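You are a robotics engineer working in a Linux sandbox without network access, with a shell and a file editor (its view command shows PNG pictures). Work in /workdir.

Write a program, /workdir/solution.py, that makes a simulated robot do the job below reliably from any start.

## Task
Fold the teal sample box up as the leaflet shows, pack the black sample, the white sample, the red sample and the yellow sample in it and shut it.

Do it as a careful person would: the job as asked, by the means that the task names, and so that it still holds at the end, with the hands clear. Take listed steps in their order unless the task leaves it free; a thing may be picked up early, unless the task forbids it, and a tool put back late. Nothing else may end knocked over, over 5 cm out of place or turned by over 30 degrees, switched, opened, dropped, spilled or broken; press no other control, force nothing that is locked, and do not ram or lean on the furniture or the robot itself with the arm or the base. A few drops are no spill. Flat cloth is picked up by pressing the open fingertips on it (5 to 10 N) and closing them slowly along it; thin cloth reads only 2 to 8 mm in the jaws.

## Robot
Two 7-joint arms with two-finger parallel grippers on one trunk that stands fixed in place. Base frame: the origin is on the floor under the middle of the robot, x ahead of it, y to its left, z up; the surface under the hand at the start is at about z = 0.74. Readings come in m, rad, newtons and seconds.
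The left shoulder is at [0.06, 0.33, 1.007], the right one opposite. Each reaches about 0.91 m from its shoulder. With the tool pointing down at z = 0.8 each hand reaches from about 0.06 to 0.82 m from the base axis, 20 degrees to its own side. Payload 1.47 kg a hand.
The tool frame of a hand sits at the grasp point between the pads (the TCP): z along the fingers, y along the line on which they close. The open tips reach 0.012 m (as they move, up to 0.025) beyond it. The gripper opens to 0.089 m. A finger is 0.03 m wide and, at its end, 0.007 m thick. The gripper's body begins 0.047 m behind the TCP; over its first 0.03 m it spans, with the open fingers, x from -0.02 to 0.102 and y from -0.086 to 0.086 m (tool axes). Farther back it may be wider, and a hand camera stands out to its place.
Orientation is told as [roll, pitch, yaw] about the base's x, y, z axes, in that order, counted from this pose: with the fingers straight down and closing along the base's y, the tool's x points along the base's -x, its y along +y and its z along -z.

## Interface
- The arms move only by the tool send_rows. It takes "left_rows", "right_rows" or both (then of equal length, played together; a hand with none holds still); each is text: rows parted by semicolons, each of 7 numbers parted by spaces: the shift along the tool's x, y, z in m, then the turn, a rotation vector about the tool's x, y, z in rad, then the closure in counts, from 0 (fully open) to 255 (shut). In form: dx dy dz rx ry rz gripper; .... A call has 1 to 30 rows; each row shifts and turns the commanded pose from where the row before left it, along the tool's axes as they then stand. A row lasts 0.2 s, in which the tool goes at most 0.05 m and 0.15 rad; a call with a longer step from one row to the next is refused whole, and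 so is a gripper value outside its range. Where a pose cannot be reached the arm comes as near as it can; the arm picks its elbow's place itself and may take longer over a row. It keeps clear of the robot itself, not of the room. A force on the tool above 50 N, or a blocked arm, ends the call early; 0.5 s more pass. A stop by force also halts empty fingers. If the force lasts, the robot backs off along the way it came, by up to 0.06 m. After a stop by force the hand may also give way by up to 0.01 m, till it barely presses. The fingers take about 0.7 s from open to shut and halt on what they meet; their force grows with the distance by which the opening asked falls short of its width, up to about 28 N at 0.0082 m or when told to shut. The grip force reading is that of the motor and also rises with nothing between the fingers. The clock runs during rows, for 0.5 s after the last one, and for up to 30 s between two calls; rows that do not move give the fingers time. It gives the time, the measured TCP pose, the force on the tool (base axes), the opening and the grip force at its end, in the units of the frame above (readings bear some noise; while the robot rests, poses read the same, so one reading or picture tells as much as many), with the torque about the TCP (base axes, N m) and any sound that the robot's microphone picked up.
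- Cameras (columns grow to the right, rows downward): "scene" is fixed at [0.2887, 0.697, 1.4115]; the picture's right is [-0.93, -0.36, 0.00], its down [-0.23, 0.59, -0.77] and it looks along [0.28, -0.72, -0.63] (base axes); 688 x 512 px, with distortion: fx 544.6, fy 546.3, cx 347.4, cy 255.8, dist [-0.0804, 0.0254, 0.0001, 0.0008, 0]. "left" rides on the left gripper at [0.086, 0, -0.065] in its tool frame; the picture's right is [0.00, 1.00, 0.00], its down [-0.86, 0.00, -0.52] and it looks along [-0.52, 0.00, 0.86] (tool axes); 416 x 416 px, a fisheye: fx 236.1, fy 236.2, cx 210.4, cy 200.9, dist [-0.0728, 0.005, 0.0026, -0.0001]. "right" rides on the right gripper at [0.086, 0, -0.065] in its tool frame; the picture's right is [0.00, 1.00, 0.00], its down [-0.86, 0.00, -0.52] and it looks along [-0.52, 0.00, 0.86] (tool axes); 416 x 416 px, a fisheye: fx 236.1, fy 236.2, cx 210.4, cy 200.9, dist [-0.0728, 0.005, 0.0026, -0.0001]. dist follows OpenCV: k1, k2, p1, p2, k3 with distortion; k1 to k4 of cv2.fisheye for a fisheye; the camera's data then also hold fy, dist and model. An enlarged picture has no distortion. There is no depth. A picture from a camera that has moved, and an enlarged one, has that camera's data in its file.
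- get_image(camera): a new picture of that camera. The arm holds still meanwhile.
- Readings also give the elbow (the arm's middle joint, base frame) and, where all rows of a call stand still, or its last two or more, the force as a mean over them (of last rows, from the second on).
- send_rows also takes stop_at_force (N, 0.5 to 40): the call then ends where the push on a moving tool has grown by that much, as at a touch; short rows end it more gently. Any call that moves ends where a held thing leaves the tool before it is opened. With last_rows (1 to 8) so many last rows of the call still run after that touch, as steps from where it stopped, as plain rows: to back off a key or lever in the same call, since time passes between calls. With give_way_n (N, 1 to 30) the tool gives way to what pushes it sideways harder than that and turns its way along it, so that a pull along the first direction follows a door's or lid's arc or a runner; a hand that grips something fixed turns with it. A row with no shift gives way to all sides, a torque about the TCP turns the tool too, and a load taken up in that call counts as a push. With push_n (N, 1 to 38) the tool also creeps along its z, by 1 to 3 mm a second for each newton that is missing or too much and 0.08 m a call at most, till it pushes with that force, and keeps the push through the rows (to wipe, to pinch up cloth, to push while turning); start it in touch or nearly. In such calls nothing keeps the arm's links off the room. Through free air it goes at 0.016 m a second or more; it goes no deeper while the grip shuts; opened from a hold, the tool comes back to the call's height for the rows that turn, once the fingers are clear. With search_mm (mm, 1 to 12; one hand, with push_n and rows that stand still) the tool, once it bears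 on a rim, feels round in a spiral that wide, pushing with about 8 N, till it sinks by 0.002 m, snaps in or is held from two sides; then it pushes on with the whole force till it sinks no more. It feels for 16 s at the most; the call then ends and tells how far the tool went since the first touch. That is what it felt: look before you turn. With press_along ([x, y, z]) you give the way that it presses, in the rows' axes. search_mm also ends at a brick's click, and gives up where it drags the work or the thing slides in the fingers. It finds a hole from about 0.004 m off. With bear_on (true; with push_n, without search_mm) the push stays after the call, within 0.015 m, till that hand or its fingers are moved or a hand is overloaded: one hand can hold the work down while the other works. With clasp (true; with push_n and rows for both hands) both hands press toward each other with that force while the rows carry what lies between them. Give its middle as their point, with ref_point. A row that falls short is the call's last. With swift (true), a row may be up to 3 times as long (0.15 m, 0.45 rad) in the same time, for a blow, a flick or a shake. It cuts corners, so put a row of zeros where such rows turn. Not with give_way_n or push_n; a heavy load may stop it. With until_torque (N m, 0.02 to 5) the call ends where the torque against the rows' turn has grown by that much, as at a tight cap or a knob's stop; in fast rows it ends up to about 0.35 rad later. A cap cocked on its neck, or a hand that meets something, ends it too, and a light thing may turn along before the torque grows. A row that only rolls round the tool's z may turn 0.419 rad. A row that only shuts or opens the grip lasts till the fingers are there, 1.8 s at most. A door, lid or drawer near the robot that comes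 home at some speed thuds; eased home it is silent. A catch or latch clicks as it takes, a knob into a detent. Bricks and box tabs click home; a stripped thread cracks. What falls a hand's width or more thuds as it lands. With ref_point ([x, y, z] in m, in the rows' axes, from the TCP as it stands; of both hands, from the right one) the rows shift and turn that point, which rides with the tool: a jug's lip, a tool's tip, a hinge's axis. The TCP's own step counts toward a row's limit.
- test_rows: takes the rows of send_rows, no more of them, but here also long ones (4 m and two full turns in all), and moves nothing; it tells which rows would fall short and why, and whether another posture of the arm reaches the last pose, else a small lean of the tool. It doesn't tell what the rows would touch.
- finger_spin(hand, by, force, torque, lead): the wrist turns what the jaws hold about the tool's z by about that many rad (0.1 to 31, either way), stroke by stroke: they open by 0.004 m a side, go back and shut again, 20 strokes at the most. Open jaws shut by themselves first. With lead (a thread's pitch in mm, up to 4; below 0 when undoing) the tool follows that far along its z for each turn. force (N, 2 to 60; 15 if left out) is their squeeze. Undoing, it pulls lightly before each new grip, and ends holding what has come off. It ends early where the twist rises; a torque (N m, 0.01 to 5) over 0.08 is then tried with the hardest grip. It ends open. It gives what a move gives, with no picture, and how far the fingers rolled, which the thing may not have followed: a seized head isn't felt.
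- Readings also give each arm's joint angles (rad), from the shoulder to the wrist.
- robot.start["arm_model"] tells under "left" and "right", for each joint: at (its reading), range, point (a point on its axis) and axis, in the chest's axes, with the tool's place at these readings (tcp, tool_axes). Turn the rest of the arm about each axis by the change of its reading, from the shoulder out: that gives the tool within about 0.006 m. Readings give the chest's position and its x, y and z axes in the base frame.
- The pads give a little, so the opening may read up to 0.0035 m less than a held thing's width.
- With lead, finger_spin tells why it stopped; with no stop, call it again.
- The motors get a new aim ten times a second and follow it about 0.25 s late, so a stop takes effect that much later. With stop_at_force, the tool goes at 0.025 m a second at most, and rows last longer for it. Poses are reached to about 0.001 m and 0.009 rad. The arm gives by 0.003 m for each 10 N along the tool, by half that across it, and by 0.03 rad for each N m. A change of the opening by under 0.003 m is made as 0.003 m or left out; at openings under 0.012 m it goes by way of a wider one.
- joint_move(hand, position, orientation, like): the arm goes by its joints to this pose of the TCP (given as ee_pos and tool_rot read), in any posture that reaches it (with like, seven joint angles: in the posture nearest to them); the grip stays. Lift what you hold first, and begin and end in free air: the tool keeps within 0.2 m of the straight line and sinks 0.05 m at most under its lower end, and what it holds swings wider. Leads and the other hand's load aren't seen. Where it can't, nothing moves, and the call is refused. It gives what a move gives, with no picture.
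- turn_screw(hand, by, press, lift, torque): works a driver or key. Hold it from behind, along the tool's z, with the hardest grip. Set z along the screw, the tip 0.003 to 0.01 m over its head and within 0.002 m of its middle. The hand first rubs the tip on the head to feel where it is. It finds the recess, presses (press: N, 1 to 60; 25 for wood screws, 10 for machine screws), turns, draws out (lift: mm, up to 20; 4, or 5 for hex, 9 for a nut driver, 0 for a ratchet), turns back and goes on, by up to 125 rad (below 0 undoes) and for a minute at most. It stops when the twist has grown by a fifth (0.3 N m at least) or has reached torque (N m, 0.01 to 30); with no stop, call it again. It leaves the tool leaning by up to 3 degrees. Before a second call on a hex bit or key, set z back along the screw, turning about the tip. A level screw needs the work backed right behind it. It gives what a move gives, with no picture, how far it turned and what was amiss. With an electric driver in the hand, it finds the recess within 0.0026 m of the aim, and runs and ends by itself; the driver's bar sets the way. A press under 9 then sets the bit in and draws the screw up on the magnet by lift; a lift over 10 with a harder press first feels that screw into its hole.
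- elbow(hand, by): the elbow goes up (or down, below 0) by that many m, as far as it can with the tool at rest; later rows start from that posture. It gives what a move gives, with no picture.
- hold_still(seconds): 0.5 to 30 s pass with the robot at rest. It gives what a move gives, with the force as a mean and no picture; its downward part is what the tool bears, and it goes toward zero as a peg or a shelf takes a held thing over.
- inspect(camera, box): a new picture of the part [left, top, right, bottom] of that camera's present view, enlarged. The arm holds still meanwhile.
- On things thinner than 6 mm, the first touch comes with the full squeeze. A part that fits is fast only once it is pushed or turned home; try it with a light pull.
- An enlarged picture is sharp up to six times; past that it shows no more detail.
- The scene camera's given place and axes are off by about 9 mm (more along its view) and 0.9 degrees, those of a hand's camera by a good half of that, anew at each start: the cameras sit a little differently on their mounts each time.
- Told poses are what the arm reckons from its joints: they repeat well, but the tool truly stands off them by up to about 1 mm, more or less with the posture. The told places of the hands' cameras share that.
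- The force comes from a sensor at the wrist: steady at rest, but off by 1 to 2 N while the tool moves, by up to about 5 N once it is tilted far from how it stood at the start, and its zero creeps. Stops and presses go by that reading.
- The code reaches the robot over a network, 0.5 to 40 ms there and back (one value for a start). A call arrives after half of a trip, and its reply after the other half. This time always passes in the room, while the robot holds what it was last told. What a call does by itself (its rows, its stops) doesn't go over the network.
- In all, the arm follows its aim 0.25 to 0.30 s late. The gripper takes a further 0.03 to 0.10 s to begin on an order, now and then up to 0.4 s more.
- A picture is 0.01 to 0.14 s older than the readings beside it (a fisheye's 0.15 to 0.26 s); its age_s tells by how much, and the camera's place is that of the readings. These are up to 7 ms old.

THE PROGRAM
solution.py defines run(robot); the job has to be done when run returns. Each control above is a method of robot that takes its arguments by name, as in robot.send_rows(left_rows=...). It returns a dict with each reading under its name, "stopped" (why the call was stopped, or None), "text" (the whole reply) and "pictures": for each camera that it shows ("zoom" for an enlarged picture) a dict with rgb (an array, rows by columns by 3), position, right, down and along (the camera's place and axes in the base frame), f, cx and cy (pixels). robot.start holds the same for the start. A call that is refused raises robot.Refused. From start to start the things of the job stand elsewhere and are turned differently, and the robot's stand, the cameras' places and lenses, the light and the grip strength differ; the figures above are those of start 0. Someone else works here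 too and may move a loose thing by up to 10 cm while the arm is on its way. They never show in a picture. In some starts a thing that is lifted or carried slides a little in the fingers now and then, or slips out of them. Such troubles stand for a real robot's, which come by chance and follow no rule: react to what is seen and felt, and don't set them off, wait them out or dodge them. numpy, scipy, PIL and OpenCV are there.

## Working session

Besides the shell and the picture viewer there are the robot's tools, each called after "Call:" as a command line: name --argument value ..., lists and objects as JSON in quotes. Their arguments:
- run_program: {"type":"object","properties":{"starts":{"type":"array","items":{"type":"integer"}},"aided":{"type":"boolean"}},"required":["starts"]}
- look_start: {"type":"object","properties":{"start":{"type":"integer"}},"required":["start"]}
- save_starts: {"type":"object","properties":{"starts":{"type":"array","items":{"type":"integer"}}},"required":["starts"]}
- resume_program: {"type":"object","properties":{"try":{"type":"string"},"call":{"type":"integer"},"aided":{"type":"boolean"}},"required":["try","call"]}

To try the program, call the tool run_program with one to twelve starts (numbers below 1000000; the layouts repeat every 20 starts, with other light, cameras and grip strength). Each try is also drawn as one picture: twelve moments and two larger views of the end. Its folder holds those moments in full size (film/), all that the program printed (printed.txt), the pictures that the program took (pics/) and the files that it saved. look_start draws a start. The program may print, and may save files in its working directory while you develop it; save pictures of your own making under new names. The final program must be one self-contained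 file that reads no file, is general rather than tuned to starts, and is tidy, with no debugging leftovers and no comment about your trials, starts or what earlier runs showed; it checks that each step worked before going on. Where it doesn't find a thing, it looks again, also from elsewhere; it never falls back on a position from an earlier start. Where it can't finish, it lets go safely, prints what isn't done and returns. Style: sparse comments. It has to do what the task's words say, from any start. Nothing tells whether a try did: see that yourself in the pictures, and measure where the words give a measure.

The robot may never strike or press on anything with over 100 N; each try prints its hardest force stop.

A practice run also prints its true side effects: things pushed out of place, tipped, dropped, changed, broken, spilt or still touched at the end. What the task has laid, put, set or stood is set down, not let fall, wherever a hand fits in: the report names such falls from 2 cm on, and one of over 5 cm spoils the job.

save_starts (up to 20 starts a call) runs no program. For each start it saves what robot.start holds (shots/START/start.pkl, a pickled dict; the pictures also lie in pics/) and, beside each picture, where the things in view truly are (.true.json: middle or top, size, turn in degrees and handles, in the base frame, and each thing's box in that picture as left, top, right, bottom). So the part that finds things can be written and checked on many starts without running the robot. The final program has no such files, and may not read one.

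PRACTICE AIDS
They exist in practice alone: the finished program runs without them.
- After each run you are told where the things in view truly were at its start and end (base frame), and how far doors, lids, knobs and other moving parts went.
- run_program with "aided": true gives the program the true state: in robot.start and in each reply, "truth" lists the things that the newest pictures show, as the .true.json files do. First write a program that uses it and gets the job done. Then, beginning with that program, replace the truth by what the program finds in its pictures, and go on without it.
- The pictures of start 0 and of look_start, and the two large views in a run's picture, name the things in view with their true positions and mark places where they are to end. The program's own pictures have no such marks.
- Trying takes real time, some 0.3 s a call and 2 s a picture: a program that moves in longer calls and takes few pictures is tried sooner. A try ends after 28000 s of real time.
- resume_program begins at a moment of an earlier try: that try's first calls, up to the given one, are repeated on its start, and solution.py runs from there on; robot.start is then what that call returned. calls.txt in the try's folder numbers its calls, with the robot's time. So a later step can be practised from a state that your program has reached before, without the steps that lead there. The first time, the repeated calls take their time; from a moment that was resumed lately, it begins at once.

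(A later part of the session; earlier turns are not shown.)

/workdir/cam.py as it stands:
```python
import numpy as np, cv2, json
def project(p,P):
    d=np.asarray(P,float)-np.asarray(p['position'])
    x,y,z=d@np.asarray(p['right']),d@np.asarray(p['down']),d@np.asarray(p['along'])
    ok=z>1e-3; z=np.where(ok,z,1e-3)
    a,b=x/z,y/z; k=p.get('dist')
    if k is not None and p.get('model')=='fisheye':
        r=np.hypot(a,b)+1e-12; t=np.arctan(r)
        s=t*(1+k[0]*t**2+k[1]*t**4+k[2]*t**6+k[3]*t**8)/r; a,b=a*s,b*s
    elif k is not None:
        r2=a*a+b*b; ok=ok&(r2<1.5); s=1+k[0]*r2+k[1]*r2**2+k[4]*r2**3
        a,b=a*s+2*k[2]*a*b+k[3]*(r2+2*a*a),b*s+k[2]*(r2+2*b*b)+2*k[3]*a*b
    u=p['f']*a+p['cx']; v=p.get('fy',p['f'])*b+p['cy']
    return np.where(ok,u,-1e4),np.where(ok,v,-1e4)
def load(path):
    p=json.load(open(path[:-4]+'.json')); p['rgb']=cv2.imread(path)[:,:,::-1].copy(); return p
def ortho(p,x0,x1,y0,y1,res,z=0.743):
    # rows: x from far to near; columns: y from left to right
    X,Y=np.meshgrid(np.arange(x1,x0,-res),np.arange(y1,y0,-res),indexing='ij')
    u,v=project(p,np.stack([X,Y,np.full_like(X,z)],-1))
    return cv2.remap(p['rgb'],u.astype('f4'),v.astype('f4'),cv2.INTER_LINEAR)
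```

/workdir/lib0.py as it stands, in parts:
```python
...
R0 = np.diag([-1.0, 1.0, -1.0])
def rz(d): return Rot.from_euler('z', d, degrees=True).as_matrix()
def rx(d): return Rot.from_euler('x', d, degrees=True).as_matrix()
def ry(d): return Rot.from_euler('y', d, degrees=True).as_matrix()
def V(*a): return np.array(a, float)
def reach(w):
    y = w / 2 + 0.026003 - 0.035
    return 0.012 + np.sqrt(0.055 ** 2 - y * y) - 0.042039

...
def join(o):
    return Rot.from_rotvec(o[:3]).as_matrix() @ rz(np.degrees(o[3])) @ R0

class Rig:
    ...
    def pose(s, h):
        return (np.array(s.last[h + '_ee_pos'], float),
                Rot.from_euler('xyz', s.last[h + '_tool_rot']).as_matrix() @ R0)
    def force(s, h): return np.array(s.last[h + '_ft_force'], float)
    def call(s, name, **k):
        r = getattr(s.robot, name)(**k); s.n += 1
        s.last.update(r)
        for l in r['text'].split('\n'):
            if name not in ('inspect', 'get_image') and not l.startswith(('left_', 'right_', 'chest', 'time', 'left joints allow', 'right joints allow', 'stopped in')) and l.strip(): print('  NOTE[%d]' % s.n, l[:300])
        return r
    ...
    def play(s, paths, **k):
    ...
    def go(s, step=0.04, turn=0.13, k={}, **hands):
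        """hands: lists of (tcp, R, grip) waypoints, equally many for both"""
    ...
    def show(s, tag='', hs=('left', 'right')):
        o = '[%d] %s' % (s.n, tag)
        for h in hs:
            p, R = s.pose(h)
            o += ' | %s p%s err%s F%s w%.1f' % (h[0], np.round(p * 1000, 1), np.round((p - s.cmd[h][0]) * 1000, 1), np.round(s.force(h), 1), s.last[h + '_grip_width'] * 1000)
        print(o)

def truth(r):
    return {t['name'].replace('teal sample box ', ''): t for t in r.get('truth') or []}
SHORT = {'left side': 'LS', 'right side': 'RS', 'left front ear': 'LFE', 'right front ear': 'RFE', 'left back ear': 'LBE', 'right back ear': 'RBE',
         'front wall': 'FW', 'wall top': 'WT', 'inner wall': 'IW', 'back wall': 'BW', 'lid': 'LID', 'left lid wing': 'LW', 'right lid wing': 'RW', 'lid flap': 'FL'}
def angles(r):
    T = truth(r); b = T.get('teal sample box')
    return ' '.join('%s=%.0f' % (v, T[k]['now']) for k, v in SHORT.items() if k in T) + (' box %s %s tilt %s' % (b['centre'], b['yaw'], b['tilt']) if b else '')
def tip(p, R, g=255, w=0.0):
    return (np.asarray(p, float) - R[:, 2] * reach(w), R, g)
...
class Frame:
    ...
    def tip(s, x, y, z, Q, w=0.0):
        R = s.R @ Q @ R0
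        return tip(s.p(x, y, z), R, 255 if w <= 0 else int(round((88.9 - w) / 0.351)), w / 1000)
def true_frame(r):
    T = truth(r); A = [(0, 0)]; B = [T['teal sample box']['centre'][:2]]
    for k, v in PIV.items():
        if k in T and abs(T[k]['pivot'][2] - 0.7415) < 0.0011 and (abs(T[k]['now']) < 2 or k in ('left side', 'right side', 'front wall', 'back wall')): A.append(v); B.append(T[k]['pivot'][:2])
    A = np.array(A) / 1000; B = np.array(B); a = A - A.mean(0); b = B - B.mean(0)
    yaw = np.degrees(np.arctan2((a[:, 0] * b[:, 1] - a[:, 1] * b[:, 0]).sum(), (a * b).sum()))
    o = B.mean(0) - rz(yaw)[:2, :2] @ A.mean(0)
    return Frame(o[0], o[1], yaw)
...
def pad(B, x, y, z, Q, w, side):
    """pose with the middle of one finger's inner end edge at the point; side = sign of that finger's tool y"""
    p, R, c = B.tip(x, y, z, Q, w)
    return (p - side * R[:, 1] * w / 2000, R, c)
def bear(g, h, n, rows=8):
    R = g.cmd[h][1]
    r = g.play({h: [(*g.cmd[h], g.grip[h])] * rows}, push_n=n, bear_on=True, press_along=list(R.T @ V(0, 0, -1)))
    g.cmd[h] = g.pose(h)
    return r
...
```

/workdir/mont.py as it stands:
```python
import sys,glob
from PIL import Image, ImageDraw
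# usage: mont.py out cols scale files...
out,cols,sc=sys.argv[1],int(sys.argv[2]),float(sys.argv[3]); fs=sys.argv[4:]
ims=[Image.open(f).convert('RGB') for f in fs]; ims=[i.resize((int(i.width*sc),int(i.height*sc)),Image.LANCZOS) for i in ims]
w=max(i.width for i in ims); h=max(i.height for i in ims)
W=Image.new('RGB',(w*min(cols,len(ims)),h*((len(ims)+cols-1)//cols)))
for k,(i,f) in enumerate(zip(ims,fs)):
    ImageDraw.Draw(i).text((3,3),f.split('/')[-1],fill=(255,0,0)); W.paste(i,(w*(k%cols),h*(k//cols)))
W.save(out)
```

Call:
run_program --starts '[7]' --aided true

```text
start 7: the program ran to its end; ended at 142 s after 125 calls; force stops 0; side effects: sample box is still touched; picture: runs/012_start7/film.png
truly, at the start (base frame, m): teal sample box middle [0.582, -0.102, 0.741], turned -1.0 degrees; black sample middle [0.731, 0.239, 0.761], turned -7.0 degrees; teal sample box inside top [0.582, -0.1, 0.743], turned -1.0 degrees; white sample middle [0.742, 0.334, 0.761], turned -7.0 degrees; red sample middle [0.716, -0.438, 0.761], turned 122.0 degrees; yellow sample middle [0.634, -0.489, 0.761], turned 122.0 degrees; teal sample box left lid wing middle [0.484, 0.098, 0.741], turned to 0.0 degrees (shut 90.0, open 0.0); teal sample box left back ear middle [0.473, -0.001, 0.741], turned to 0.0 degrees (shut 90.0, open 0.0); teal sample box lid middle [0.584, 0.094, 0.741], turned to 0.0 degrees (shut 90.0, open 0.0); teal sample box left front ear middle [0.471, -0.203, 0.741], turned to -0.0 degrees (shut 90.0, open 0.0); teal sample box back wall middle [0.583, -0.001, 0.741], turned to -0.0 degrees (shut 90.0, open 0.0); teal sample box lid flap middle [0.585, 0.185, 0.741], turned to 0.0 degrees (shut 90.0, open 0.0); teal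 sample box left side middle [0.472, -0.101, 0.741], turned to 0.0 degrees (shut 90.0, open 0.0); teal sample box inner wall middle [0.581, -0.257, 0.741], turned to 0.0 degrees (shut 90.0, open 0.0); teal sample box wall top middle [0.581, -0.23, 0.741], turned to -0.0 degrees (shut 90.0, open 0.0); teal sample box front wall middle [0.581, -0.203, 0.741], turned to -0.0 degrees (shut 90.0, open 0.0)
truly, at the end (base frame, m): teal sample box middle [0.601, -0.105, 0.741], turned 4.0 degrees; black sample middle [0.731, 0.239, 0.761], turned -7.0 degrees; teal sample box inside top [0.601, -0.103, 0.743], turned 4.0 degrees; white sample middle [0.742, 0.334, 0.761], turned -7.0 degrees; red sample middle [0.716, -0.438, 0.761], turned 122.0 degrees; yellow sample middle [0.634, -0.489, 0.761], turned 122.0 degrees; teal sample box back wall middle [0.594, -0.004, 0.742], turned to 0.0 degrees (shut 90.0, open 0.0); teal sample box left side middle [0.491, -0.112, 0.744], turned to 6.6 degrees (shut 90.0, open 0.0); teal sample box left front ear middle [0.497, -0.214, 0.744], turned to 0.0 degrees (shut 90.0, open 0.0); teal sample box left back ear middle [0.484, -0.012, 0.744], turned to 0.0 degrees (shut 90.0, open 0.0); teal sample box right side middle [0.711, -0.098, 0.742], turned to 0.0 degrees (shut 90.0, open 0.0); teal sample box right back ear middle [0.705, 0.002, 0.742], turned to 0.1 degrees (shut 90.0, open 0.0); teal sample box lid middle [0.588, 0.091, 0.742], turned to -0.0 degrees (shut 90.0, open 0.0); teal sample box front wall middle [0.607, -0.205, 0.742], turned to 0.0 degrees (shut 90.0, open 0.0); teal sample box wall top middle [0.609, -0.233, 0.742], turned to -0.0 degrees (shut 90.0, open 0.0); teal sample box left lid wing middle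 [0.488, 0.088, 0.742], turned to -0.0 degrees (shut 90.0, open 0.0)
truly, parts that move: teal sample box left lid wing turns from 90 (shut) to 0 (open) degrees: 0 at the start, 0 to 0 on the way, -0 at the end; teal sample box left back ear turns from 90 (shut) to 0 (open) degrees: 0 at the start, 0 to 0 on the way, 0 at the end; teal sample box lid turns from 90 (shut) to 0 (open) degrees: 0 at the start, -0.1 to 0 on the way, -0 at the end; teal sample box left front ear turns from 90 (shut) to 0 (open) degrees: -0 at the start, -0 to -0 on the way, 0 at the end; teal sample box back wall turns from 90 (shut) to 0 (open) degrees: -0 at the start, -0 to 0.1 on the way, 0 at the end; teal sample box lid flap turns from 90 (shut) to 0 (open) degrees: 0 at the start, 0 to 0 on the way, 0 at the end; teal sample box left side turns from 90 (shut) to 0 (open) degrees: 0 at the start, 0 to 24.1 on the way, 6.6 at the end; teal sample box inner wall turns from 90 (shut) to 0 (open) degrees: 0 at the start, 0 to 0 on the way, -0 at the end
out 0 0 z0 0.1 x -128.0 F -8.3 6.0 ez -0.2; 0.0(-7.5,3.3) 0.4(-5.5,-0.6) 2.1(-5.3,-1.1) 3.6(-6.1,-0.9) 4.8(-6.4,-1.5) 6.8(-6.7,-1.9) 7.9(-7.0,-1.8) 9.7(-7.0,-1.7) 11.3(-7.1,-2.2) 0.1(0.0,-0.2)
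   released LS=0 RS=0 LFE=0 LBE=0 RBE=0 FW=0 WT=-0 BW=0 LID=-0 RW=-0 box [0.592, -0.106, 0.741] 0.0 tilt 0
out -3 0 z0 0.4 x -129.6 F -7.7 6.0 ez -0.2; 0.1(-6.0,1.3) 0.3(-5.1,-0.5) 1.9(-6.6,-0.9) 3.6(-7.2,-1.3) 4.9(-6.9,-1.2) 6.1(-6.6,-1.6) 7.7(-7.7,-1.8) 9.6(-8.0,-1.9) 11.2(-7.9,-2.3) 12.5(-7.9,-2.4) 14.1(-7.6,-2.6) 0.1(-0.1,-0.4)
   released LS=0 RS=0 LFE=-0 LBE=0 RBE=0 FW=0 WT=-0 BW=0 LID=-0 RW=-0 box [0.595, -0.106, 0.741] 1.0 tilt 0
in 12 70 z0 1.3 x -128.0 F -8.7 3.7 ez -0.7; 0.3(-7.2,-0.4) 1.8(-7.3,-0.2) 3.0(-7.7,-0.5) 4.2(-7.9,-0.6) 6.4(-7.9,-1.3) 7.9(-8.0,-1.2) 9.9(-7.4,-1.1) 10.8(-7.4,-1.9) 12.8(-7.1,-2.5) 14.1(-8.1,-2.1) 0.1(0.0,0.3)
   released LS=0 RS=0 LFE=0 LBE=0 RBE=0 FW=0 WT=-0 BW=0 LID=-0 RW=-0 box [0.596, -0.106, 0.741] 2.0 tilt 0
out 0 0 z0 0.1 x -124.8 F -12.8 4.9 ez -0.1; -0.0(-10.4,2.5) 0.5(-10.4,-0.8) 2.3(-10.6,-0.5) 3.7(-11.4,-0.6) 5.4(-11.4,-0.7) 6.8(-11.0,-1.1) 8.9(-10.8,-1.1) 10.8(-10.8,-1.5) 12.6(-10.6,-1.6) 13.9(-11.8,-1.2) 16.0(-12.1,-1.2) 17.7(-12.4,-0.8) 20.9(-11.2,-0.6) 23.6(-11.4,0.2)
-113:24.1(-14.4,2.0) -108:6.6(0.3,-0.1) -103:6.6(0.0,-0.4) -98:6.6(0.0,-0.3) -93:6.6(-0.1,-0.4) -88:6.6(0.0,-0.2) -83:6.6(0.1,-0.1)
   released LS=7 RS=0 LFE=0 LBE=0 RBE=0 FW=0 WT=-0 BW=0 LID=-0 LW=-0 box [0.601, -0.105, 0.741] 4.0 tilt 0
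10s LS=6.6
```

```bash
cd /workdir
cat > e4.py <<'EOF'
def A(r, k): return truth(r).get({v: k for k, v in SHORT.items()}[k], {}).get('now')
def run(robot):
    g = Rig(robot); B = true_frame(robot.start); I = np.eye(3)
    g.go(left=B.tip(0, 50, 60, I, 88.9), right=(V(0.45, -0.35, 0.95), R0, 255))
    g.go(left=B.tip(0, 50, 6, I, 88.9))
    k = dict(push_n=8)
    g.play({'left': [(*g.cmd['left'], 0)] * 8}, **k); g.cmd['left'] = g.pose('left'); g.show('press', ['left'])
    p, R = g.cmd['left']
    r = g.go(left=(p + V(-0.115, 0.06, 0), R, 0), step=0.008, k=k); g.show('dragged', ['left']); g.cmd['left'] = g.pose('left')
    r = g.go(left=(g.cmd['left'][0] + V(0, 0, 0.1), R, 0)); B = true_frame(r); print(B.o, B.yaw)
    QL = rx(-15) @ rz(270)
    g.go(left=B.tip(0, 200, 150, QL), right=B.tip(-100, -200, 150, rz(90)))
    g.go(left=B.tip(20, 40, 9, QL)); r = bear(g, 'left', 22); B = true_frame(r)
    Y = -35; Q = ry(-45) @ rz(90)
    g.go(right=B.tip(-170, Y, 40, Q)); g.go(right=B.tip(-160, Y, -20, Q)); g.go(right=B.tip(-120, Y, -22, Q))
    def at(a, rad=33):
        a_ = np.radians(a); t = max(45 - a * 0.55, 0)
        return B.tip(-86.3 - rad * np.cos(a_) - 8.5 * np.sin(a_), Y, 1.5 + rad * np.sin(a_) - 8.5 * np.cos(a_), ry(-t) @ rz(90))
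    a0 = -10
    for top in (45, 70, 90, 110, 125):
        log = []
        for a in np.arange(a0, top + 1, 10 if top < 100 else 5):
            r = g.go(right=at(a), step=0.004); F = g.force('right'); log.append('%d:%s(%.1f,%.1f)' % (a, A(r, 'LS'), F[0], F[2]))
        r = g.go(right=[at(a - 15), at(a - 35)], step=0.006); a0 = a - 10
        print(' '.join(log), 'released', A(r, 'LS'))
    r = g.call('hold_still', seconds=25); print('25s', angles(r))
EOF
sed -i 's/return 0.012 + np.sqrt/return 0.012 + np.sqrt/' lib0.py; cat lib0.py e4.py > solution.py
```

```text
(no output)
```

Call:
run_program --starts '[7]' --aided true

```text
start 7: the program ran to its end; ended at 90 s after 46 calls; force stops 0; side effects: sample box is still touched; picture: runs/013_start7/film.png
truly, at the start (base frame, m): teal sample box middle [0.582, -0.102, 0.741], turned -1.0 degrees; black sample middle [0.731, 0.239, 0.761], turned -7.0 degrees; teal sample box inside top [0.582, -0.1, 0.743], turned -1.0 degrees; white sample middle [0.742, 0.334, 0.761], turned -7.0 degrees; red sample middle [0.716, -0.438, 0.761], turned 122.0 degrees; yellow sample middle [0.634, -0.489, 0.761], turned 122.0 degrees; teal sample box left lid wing middle [0.484, 0.098, 0.741], turned to 0.0 degrees (shut 90.0, open 0.0); teal sample box left back ear middle [0.473, -0.001, 0.741], turned to 0.0 degrees (shut 90.0, open 0.0); teal sample box lid middle [0.584, 0.094, 0.741], turned to 0.0 degrees (shut 90.0, open 0.0); teal sample box left front ear middle [0.471, -0.203, 0.741], turned to -0.0 degrees (shut 90.0, open 0.0); teal sample box back wall middle [0.583, -0.001, 0.741], turned to -0.0 degrees (shut 90.0, open 0.0); teal sample box lid flap middle [0.585, 0.185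, 0.741], turned to 0.0 degrees (shut 90.0, open 0.0); teal sample box left side middle [0.472, -0.101, 0.741], turned to 0.0 degrees (shut 90.0, open 0.0); teal sample box inner wall middle [0.581, -0.257, 0.741], turned to 0.0 degrees (shut 90.0, open 0.0); teal sample box wall top middle [0.581, -0.23, 0.741], turned to -0.0 degrees (shut 90.0, open 0.0); teal sample box front wall middle [0.581, -0.203, 0.741], turned to -0.0 degrees (shut 90.0, open 0.0)
truly, at the end (base frame, m): teal sample box middle [0.485, -0.062, 0.741], turned -2.0 degrees; black sample middle [0.731, 0.239, 0.761], turned -7.0 degrees; teal sample box inside top [0.485, -0.06, 0.743], turned -2.0 degrees; white sample middle [0.742, 0.334, 0.761], turned -7.0 degrees; red sample middle [0.716, -0.438, 0.761], turned 122.0 degrees; yellow sample middle [0.634, -0.489, 0.761], turned 122.0 degrees; teal sample box back wall middle [0.489, 0.039, 0.742], turned to 0.0 degrees (shut 90.0, open 0.0); teal sample box right back ear middle [0.599, 0.034, 0.742], turned to 0.5 degrees (shut 90.0, open 0.0); teal sample box right side middle [0.596, -0.066, 0.742], turned to 0.1 degrees (shut 90.0, open 0.0); teal sample box left front ear middle [0.371, -0.16, 0.742], turned to 0.0 degrees (shut 90.0, open 0.0); teal sample box left back ear middle [0.379, 0.042, 0.742], turned to 0.0 degrees (shut 90.0, open 0.0); teal sample box left side middle [0.375, -0.058, 0.742], turned to 0.0 degrees (shut 90.0, open 0.0); teal sample box front wall middle [0.482, -0.163, 0.742], turned to 0.1 degrees (shut 90.0, open 0.0); teal sample box wall top middle [0.481, -0.19, 0.742], turned to -0.0 degrees (shut 90.0, open 0.0); teal sample box lid middle [0.492, 0.134, 0.742], turned to -0.0 degrees (shut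 90.0, open 0.0); teal sample box inner wall middle [0.48, -0.217, 0.742], turned to -0.0 degrees (shut 90.0, open 0.0)
truly, parts that move: teal sample box left lid wing turns from 90 (shut) to 0 (open) degrees: 0 at the start, 0 to 0 on the way, 0 at the end; teal sample box left back ear turns from 90 (shut) to 0 (open) degrees: 0 at the start, 0 to 0 on the way, 0 at the end; teal sample box lid turns from 90 (shut) to 0 (open) degrees: 0 at the start, -0.1 to 0 on the way, -0 at the end; teal sample box left front ear turns from 90 (shut) to 0 (open) degrees: -0 at the start, -0 to -0 on the way, 0 at the end; teal sample box back wall turns from 90 (shut) to 0 (open) degrees: -0 at the start, -0 to 0.1 on the way, 0 at the end; teal sample box lid flap turns from 90 (shut) to 0 (open) degrees: 0 at the start, 0 to 0 on the way, -0 at the end; teal sample box left side turns from 90 (shut) to 0 (open) degrees: 0 at the start, 0 to 0 on the way, 0 at the end; teal sample box inner wall turns from 90 (shut) to 0 (open) degrees: 0 at the start, 0 to 0 on the way, -0 at the end
[3] press | l p[583.5 -52.6 754.5] err[0. 0. 0.] F[-1.3  1.3  7.3] w89.2
[4] dragged | l p[472.1   5.8 754.3] err[ 3.6 -1.6 -0.2] F[ 3.  -1.6  8.5] w89.5
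[ 0.4802878  -0.05567571  0.74      ] -1.82324725029477
  NOTE[10] right hand out of reach, approached as far as the arm can: row 6 (row 6: the arm would meet the robot's body; short by 0.028 m and 0.105 rad)
  NOTE[11] right hand out of reach, approached as far as the arm can: row 1 (row 1: the arm would meet the robot's body; short by 0.029 m and 0.0 rad)
  NOTE[13] right hand out of reach, approached as far as the arm can: row 1 (row 1: the arm would meet the robot's body; short by 0.003 m and 0.035 rad)
-10:0.0(-0.8,1.3) 0:0.0(-0.7,0.7) 10:0.0(-0.6,0.5) 20:0.0(-0.6,0.3) 30:0.0(-0.2,-0.1) 40:0.0(-0.2,0.2) released 0.0
30:0.0(-0.6,0.2) 40:0.0(-0.1,0.3) 50:0.0(0.1,-0.2) 60:0.0(0.0,-0.2) 70:0.0(0.0,-0.6) released 0.0
60:0.0(0.3,-0.4) 70:0.0(0.5,-0.5) 80:0.0(0.5,-0.5) 90:0.0(0.9,-0.7) released 0.0
80:0.0(0.8,-0.5) 85:0.0(0.6,-0.6) 90:0.0(0.6,-0.6) 95:0.0(0.7,-0.8) 100:0.0(0.6,-0.8) 105:0.0(0.8,-0.7) 110:0.0(0.8,-0.7) released 0.0
100:0.0(0.7,-0.9) 105:0.0(0.7,-0.9) 110:0.0(0.6,-0.8) 115:0.0(0.4,-0.5) 120:0.0(0.5,-0.5) 125:0.0(0.4,-0.7) released 0.0
25s LS=0 RS=0 LFE=0 LBE=0 RBE=0 FW=0 WT=-0 IW=-0 BW=0 LID=-0 box [0.485, -0.062, 0.741] -2.0 tilt 0
```

```bash
cd /workdir
cat >> lib0.py <<'EOF'
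def A(r, k): return truth(r).get({v: k for k, v in SHORT.items()}[k], {}).get('now')
EOF
cat > e4.py <<'EOF'
def run(robot):
    g = Rig(robot); B = true_frame(robot.start); I = np.eye(3)
    g.go(right=(V(0.35, -0.25, 0.9), rz(90) @ R0, 255))
    Y = -35
    def at(a, t, low, d):
        a_ = np.radians(a); Q = ry(-t) @ rz(90)
        rad = 48.4 - d
        c = V(-86.3 - rad * np.cos(a_) - 1.5 * np.sin(a_), 1.5 + rad * np.sin(a_) - 1.5 * np.cos(a_))
        c = c + low * V(np.sin(np.radians(t)), -np.cos(np.radians(t)))
        return pad(B, c[0] - 7, Y, c[1], Q, 0, 1)
    g.go(right=B.tip(-160, Y, 40, rz(90))); g.go(right=at(0, 15, 7, -8))
    log = []
    for a in (0, 3, 6, 10, 15, 20, 30, 40, 50):
        r = g.go(right=at(a, 15, 7, 4), step=0.003); F = g.force('right'); log.append('%d:%s(%.1f,%.1f)' % (a, A(r, 'LS'), F[0], F[2]))
    r = g.go(right=B.tip(-160, Y, 30, rz(90)), step=0.006); print(' '.join(log), 'released', A(r, 'LS'))
    if A(r, 'LS') < 15: return
    def at(a, rad=33):
        a_ = np.radians(a)
        return pad(B, -86.3 - rad * np.cos(a_) - 1.5 * np.sin(a_) - 7, Y, 1.5 + rad * np.sin(a_) - 1.5 * np.cos(a_), ry(-15) @ rz(90), 0, 1)
    g.go(right=pad(B, -150, Y, 18, ry(-15) @ rz(90), 0, 1)); a0 = 35
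    for top in (75, 95, 115, 135):
        log = []
        for a in np.arange(a0, top + 1, 10):
            r = g.go(right=at(a), step=0.004); F = g.force('right'); log.append('%d:%s(%.1f,%.1f)' % (a, A(r, 'LS'), F[0], F[2]))
        r = g.go(right=[at(a - 15), at(a - 40)], step=0.006); a0 = a - 10
        print(' '.join(log), 'released', A(r, 'LS'))
    r = g.call('hold_still', seconds=25); print('25s', angles(r))
EOF
cat lib0.py e4.py > solution.py; sed -n 5,9p runs/013_start7/calls.txt
```

```text
5 11.8 s send_rows
6 18.3 s send_rows
7 20.6 s send_rows
8 22.4 s send_rows
9 24.6 s send_rows
```

Call:
resume_program --try "runs/013_start7" --call 9 --aided true

```text
start 7: the program ran to its end; ended at 93 s after 36 calls; force stops 0; side effects: sample box is still touched; picture: runs/014_start7/film.png
truly, at the start (base frame, m): teal sample box middle [0.582, -0.102, 0.741], turned -1.0 degrees; black sample middle [0.731, 0.239, 0.761], turned -7.0 degrees; teal sample box inside top [0.582, -0.1, 0.743], turned -1.0 degrees; white sample middle [0.742, 0.334, 0.761], turned -7.0 degrees; red sample middle [0.716, -0.438, 0.761], turned 122.0 degrees; yellow sample middle [0.634, -0.489, 0.761], turned 122.0 degrees; teal sample box left lid wing middle [0.484, 0.098, 0.741], turned to 0.0 degrees (shut 90.0, open 0.0); teal sample box left back ear middle [0.473, -0.001, 0.741], turned to 0.0 degrees (shut 90.0, open 0.0); teal sample box lid middle [0.584, 0.094, 0.741], turned to 0.0 degrees (shut 90.0, open 0.0); teal sample box left front ear middle [0.471, -0.203, 0.741], turned to -0.0 degrees (shut 90.0, open 0.0); teal sample box back wall middle [0.583, -0.001, 0.741], turned to -0.0 degrees (shut 90.0, open 0.0); teal sample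 box lid flap middle [0.585, 0.185, 0.741], turned to 0.0 degrees (shut 90.0, open 0.0); teal sample box left side middle [0.472, -0.101, 0.741], turned to 0.0 degrees (shut 90.0, open 0.0); teal sample box inner wall middle [0.581, -0.257, 0.741], turned to 0.0 degrees (shut 90.0, open 0.0); teal sample box wall top middle [0.581, -0.23, 0.741], turned to -0.0 degrees (shut 90.0, open 0.0); teal sample box front wall middle [0.581, -0.203, 0.741], turned to -0.0 degrees (shut 90.0, open 0.0)
truly, at the end (base frame, m): teal sample box middle [0.487, -0.062, 0.741], turned -1.0 degrees; black sample middle [0.731, 0.239, 0.761], turned -7.0 degrees; teal sample box inside top [0.487, -0.061, 0.743], turned -1.0 degrees; white sample middle [0.742, 0.334, 0.761], turned -7.0 degrees; red sample middle [0.716, -0.438, 0.761], turned 122.0 degrees; yellow sample middle [0.634, -0.489, 0.761], turned 122.0 degrees; teal sample box back wall middle [0.489, 0.038, 0.742], turned to 0.0 degrees (shut 90.0, open 0.0); teal sample box left side middle [0.377, -0.06, 0.748], turned to 16.1 degrees (shut 90.0, open 0.0); teal sample box left front ear middle [0.376, -0.163, 0.748], turned to 0.0 degrees (shut 90.0, open 0.0); teal sample box right back ear middle [0.599, 0.036, 0.742], turned to 0.5 degrees (shut 90.0, open 0.0); teal sample box right side middle [0.598, -0.064, 0.742], turned to 0.1 degrees (shut 90.0, open 0.0); teal sample box left back ear middle [0.38, 0.04, 0.748], turned to 0.0 degrees (shut 90.0, open 0.0); teal sample box front wall middle [0.485, -0.163, 0.742], turned to 0.0 degrees (shut 90.0, open 0.0); teal sample box lid middle [0.491, 0.134, 0.742], turned to -0.0 degrees (shut 90.0, open 0.0); teal sample box wall top middle [0.485, -0.19, 0.742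], turned to -0.0 degrees (shut 90.0, open 0.0); teal sample box inner wall middle [0.484, -0.217, 0.742], turned to -0.0 degrees (shut 90.0, open 0.0)
truly, parts that move: teal sample box left lid wing turns from 90 (shut) to 0 (open) degrees: 0 at the start, 0 to 0 on the way, 0 at the end; teal sample box left back ear turns from 90 (shut) to 0 (open) degrees: 0 at the start, 0 to 0 on the way, 0 at the end; teal sample box lid turns from 90 (shut) to 0 (open) degrees: 0 at the start, -0.1 to 0 on the way, -0 at the end; teal sample box left front ear turns from 90 (shut) to 0 (open) degrees: -0 at the start, -0 to -0 on the way, 0 at the end; teal sample box back wall turns from 90 (shut) to 0 (open) degrees: -0 at the start, -0 to 0.1 on the way, 0 at the end; teal sample box lid flap turns from 90 (shut) to 0 (open) degrees: 0 at the start, 0 to 0 on the way, -0 at the end; teal sample box left side turns from 90 (shut) to 0 (open) degrees: 0 at the start, -1.7 to 41.4 on the way, 16.1 at the end; teal sample box inner wall turns from 90 (shut) to 0 (open) degrees: 0 at the start, 0 to 0 on the way, -0 at the end
0:-1.7(-4.7,0.5) 3:0.5(-4.0,0.0) 6:2.8(-4.2,0.0) 10:5.2(-3.5,-0.7) 15:9.5(-2.9,-2.0) 20:14.7(-2.7,-3.5) 30:23.1(-3.7,-3.1) 40:32.1(-5.0,-1.8) 50:41.4(-6.6,0.1) released 16.2
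35:16.2(-0.3,0.4) 45:16.2(-0.4,0.4) 55:16.2(-0.3,0.4) 65:16.2(-0.5,0.4) 75:16.2(-0.5,0.4) released 16.2
65:16.2(0.0,0.2) 75:16.2(-0.4,0.3) 85:16.2(-0.5,0.2) 95:16.2(-0.5,0.3) released 16.2
85:16.2(-0.6,0.0) 95:16.2(-0.4,0.3) 105:16.2(-0.4,0.2) 115:16.2(-0.1,0.4) released 16.2
105:16.2(-0.4,0.4) 115:16.2(-0.5,0.0) 125:16.2(-0.1,0.1) 135:16.2(-0.3,0.2) released 16.2
25s LS=16 RS=0 LFE=0 LBE=0 RBE=0 FW=0 WT=-0 IW=-0 BW=0 LID=-0 box [0.487, -0.062, 0.741] -1.0 tilt 0
```

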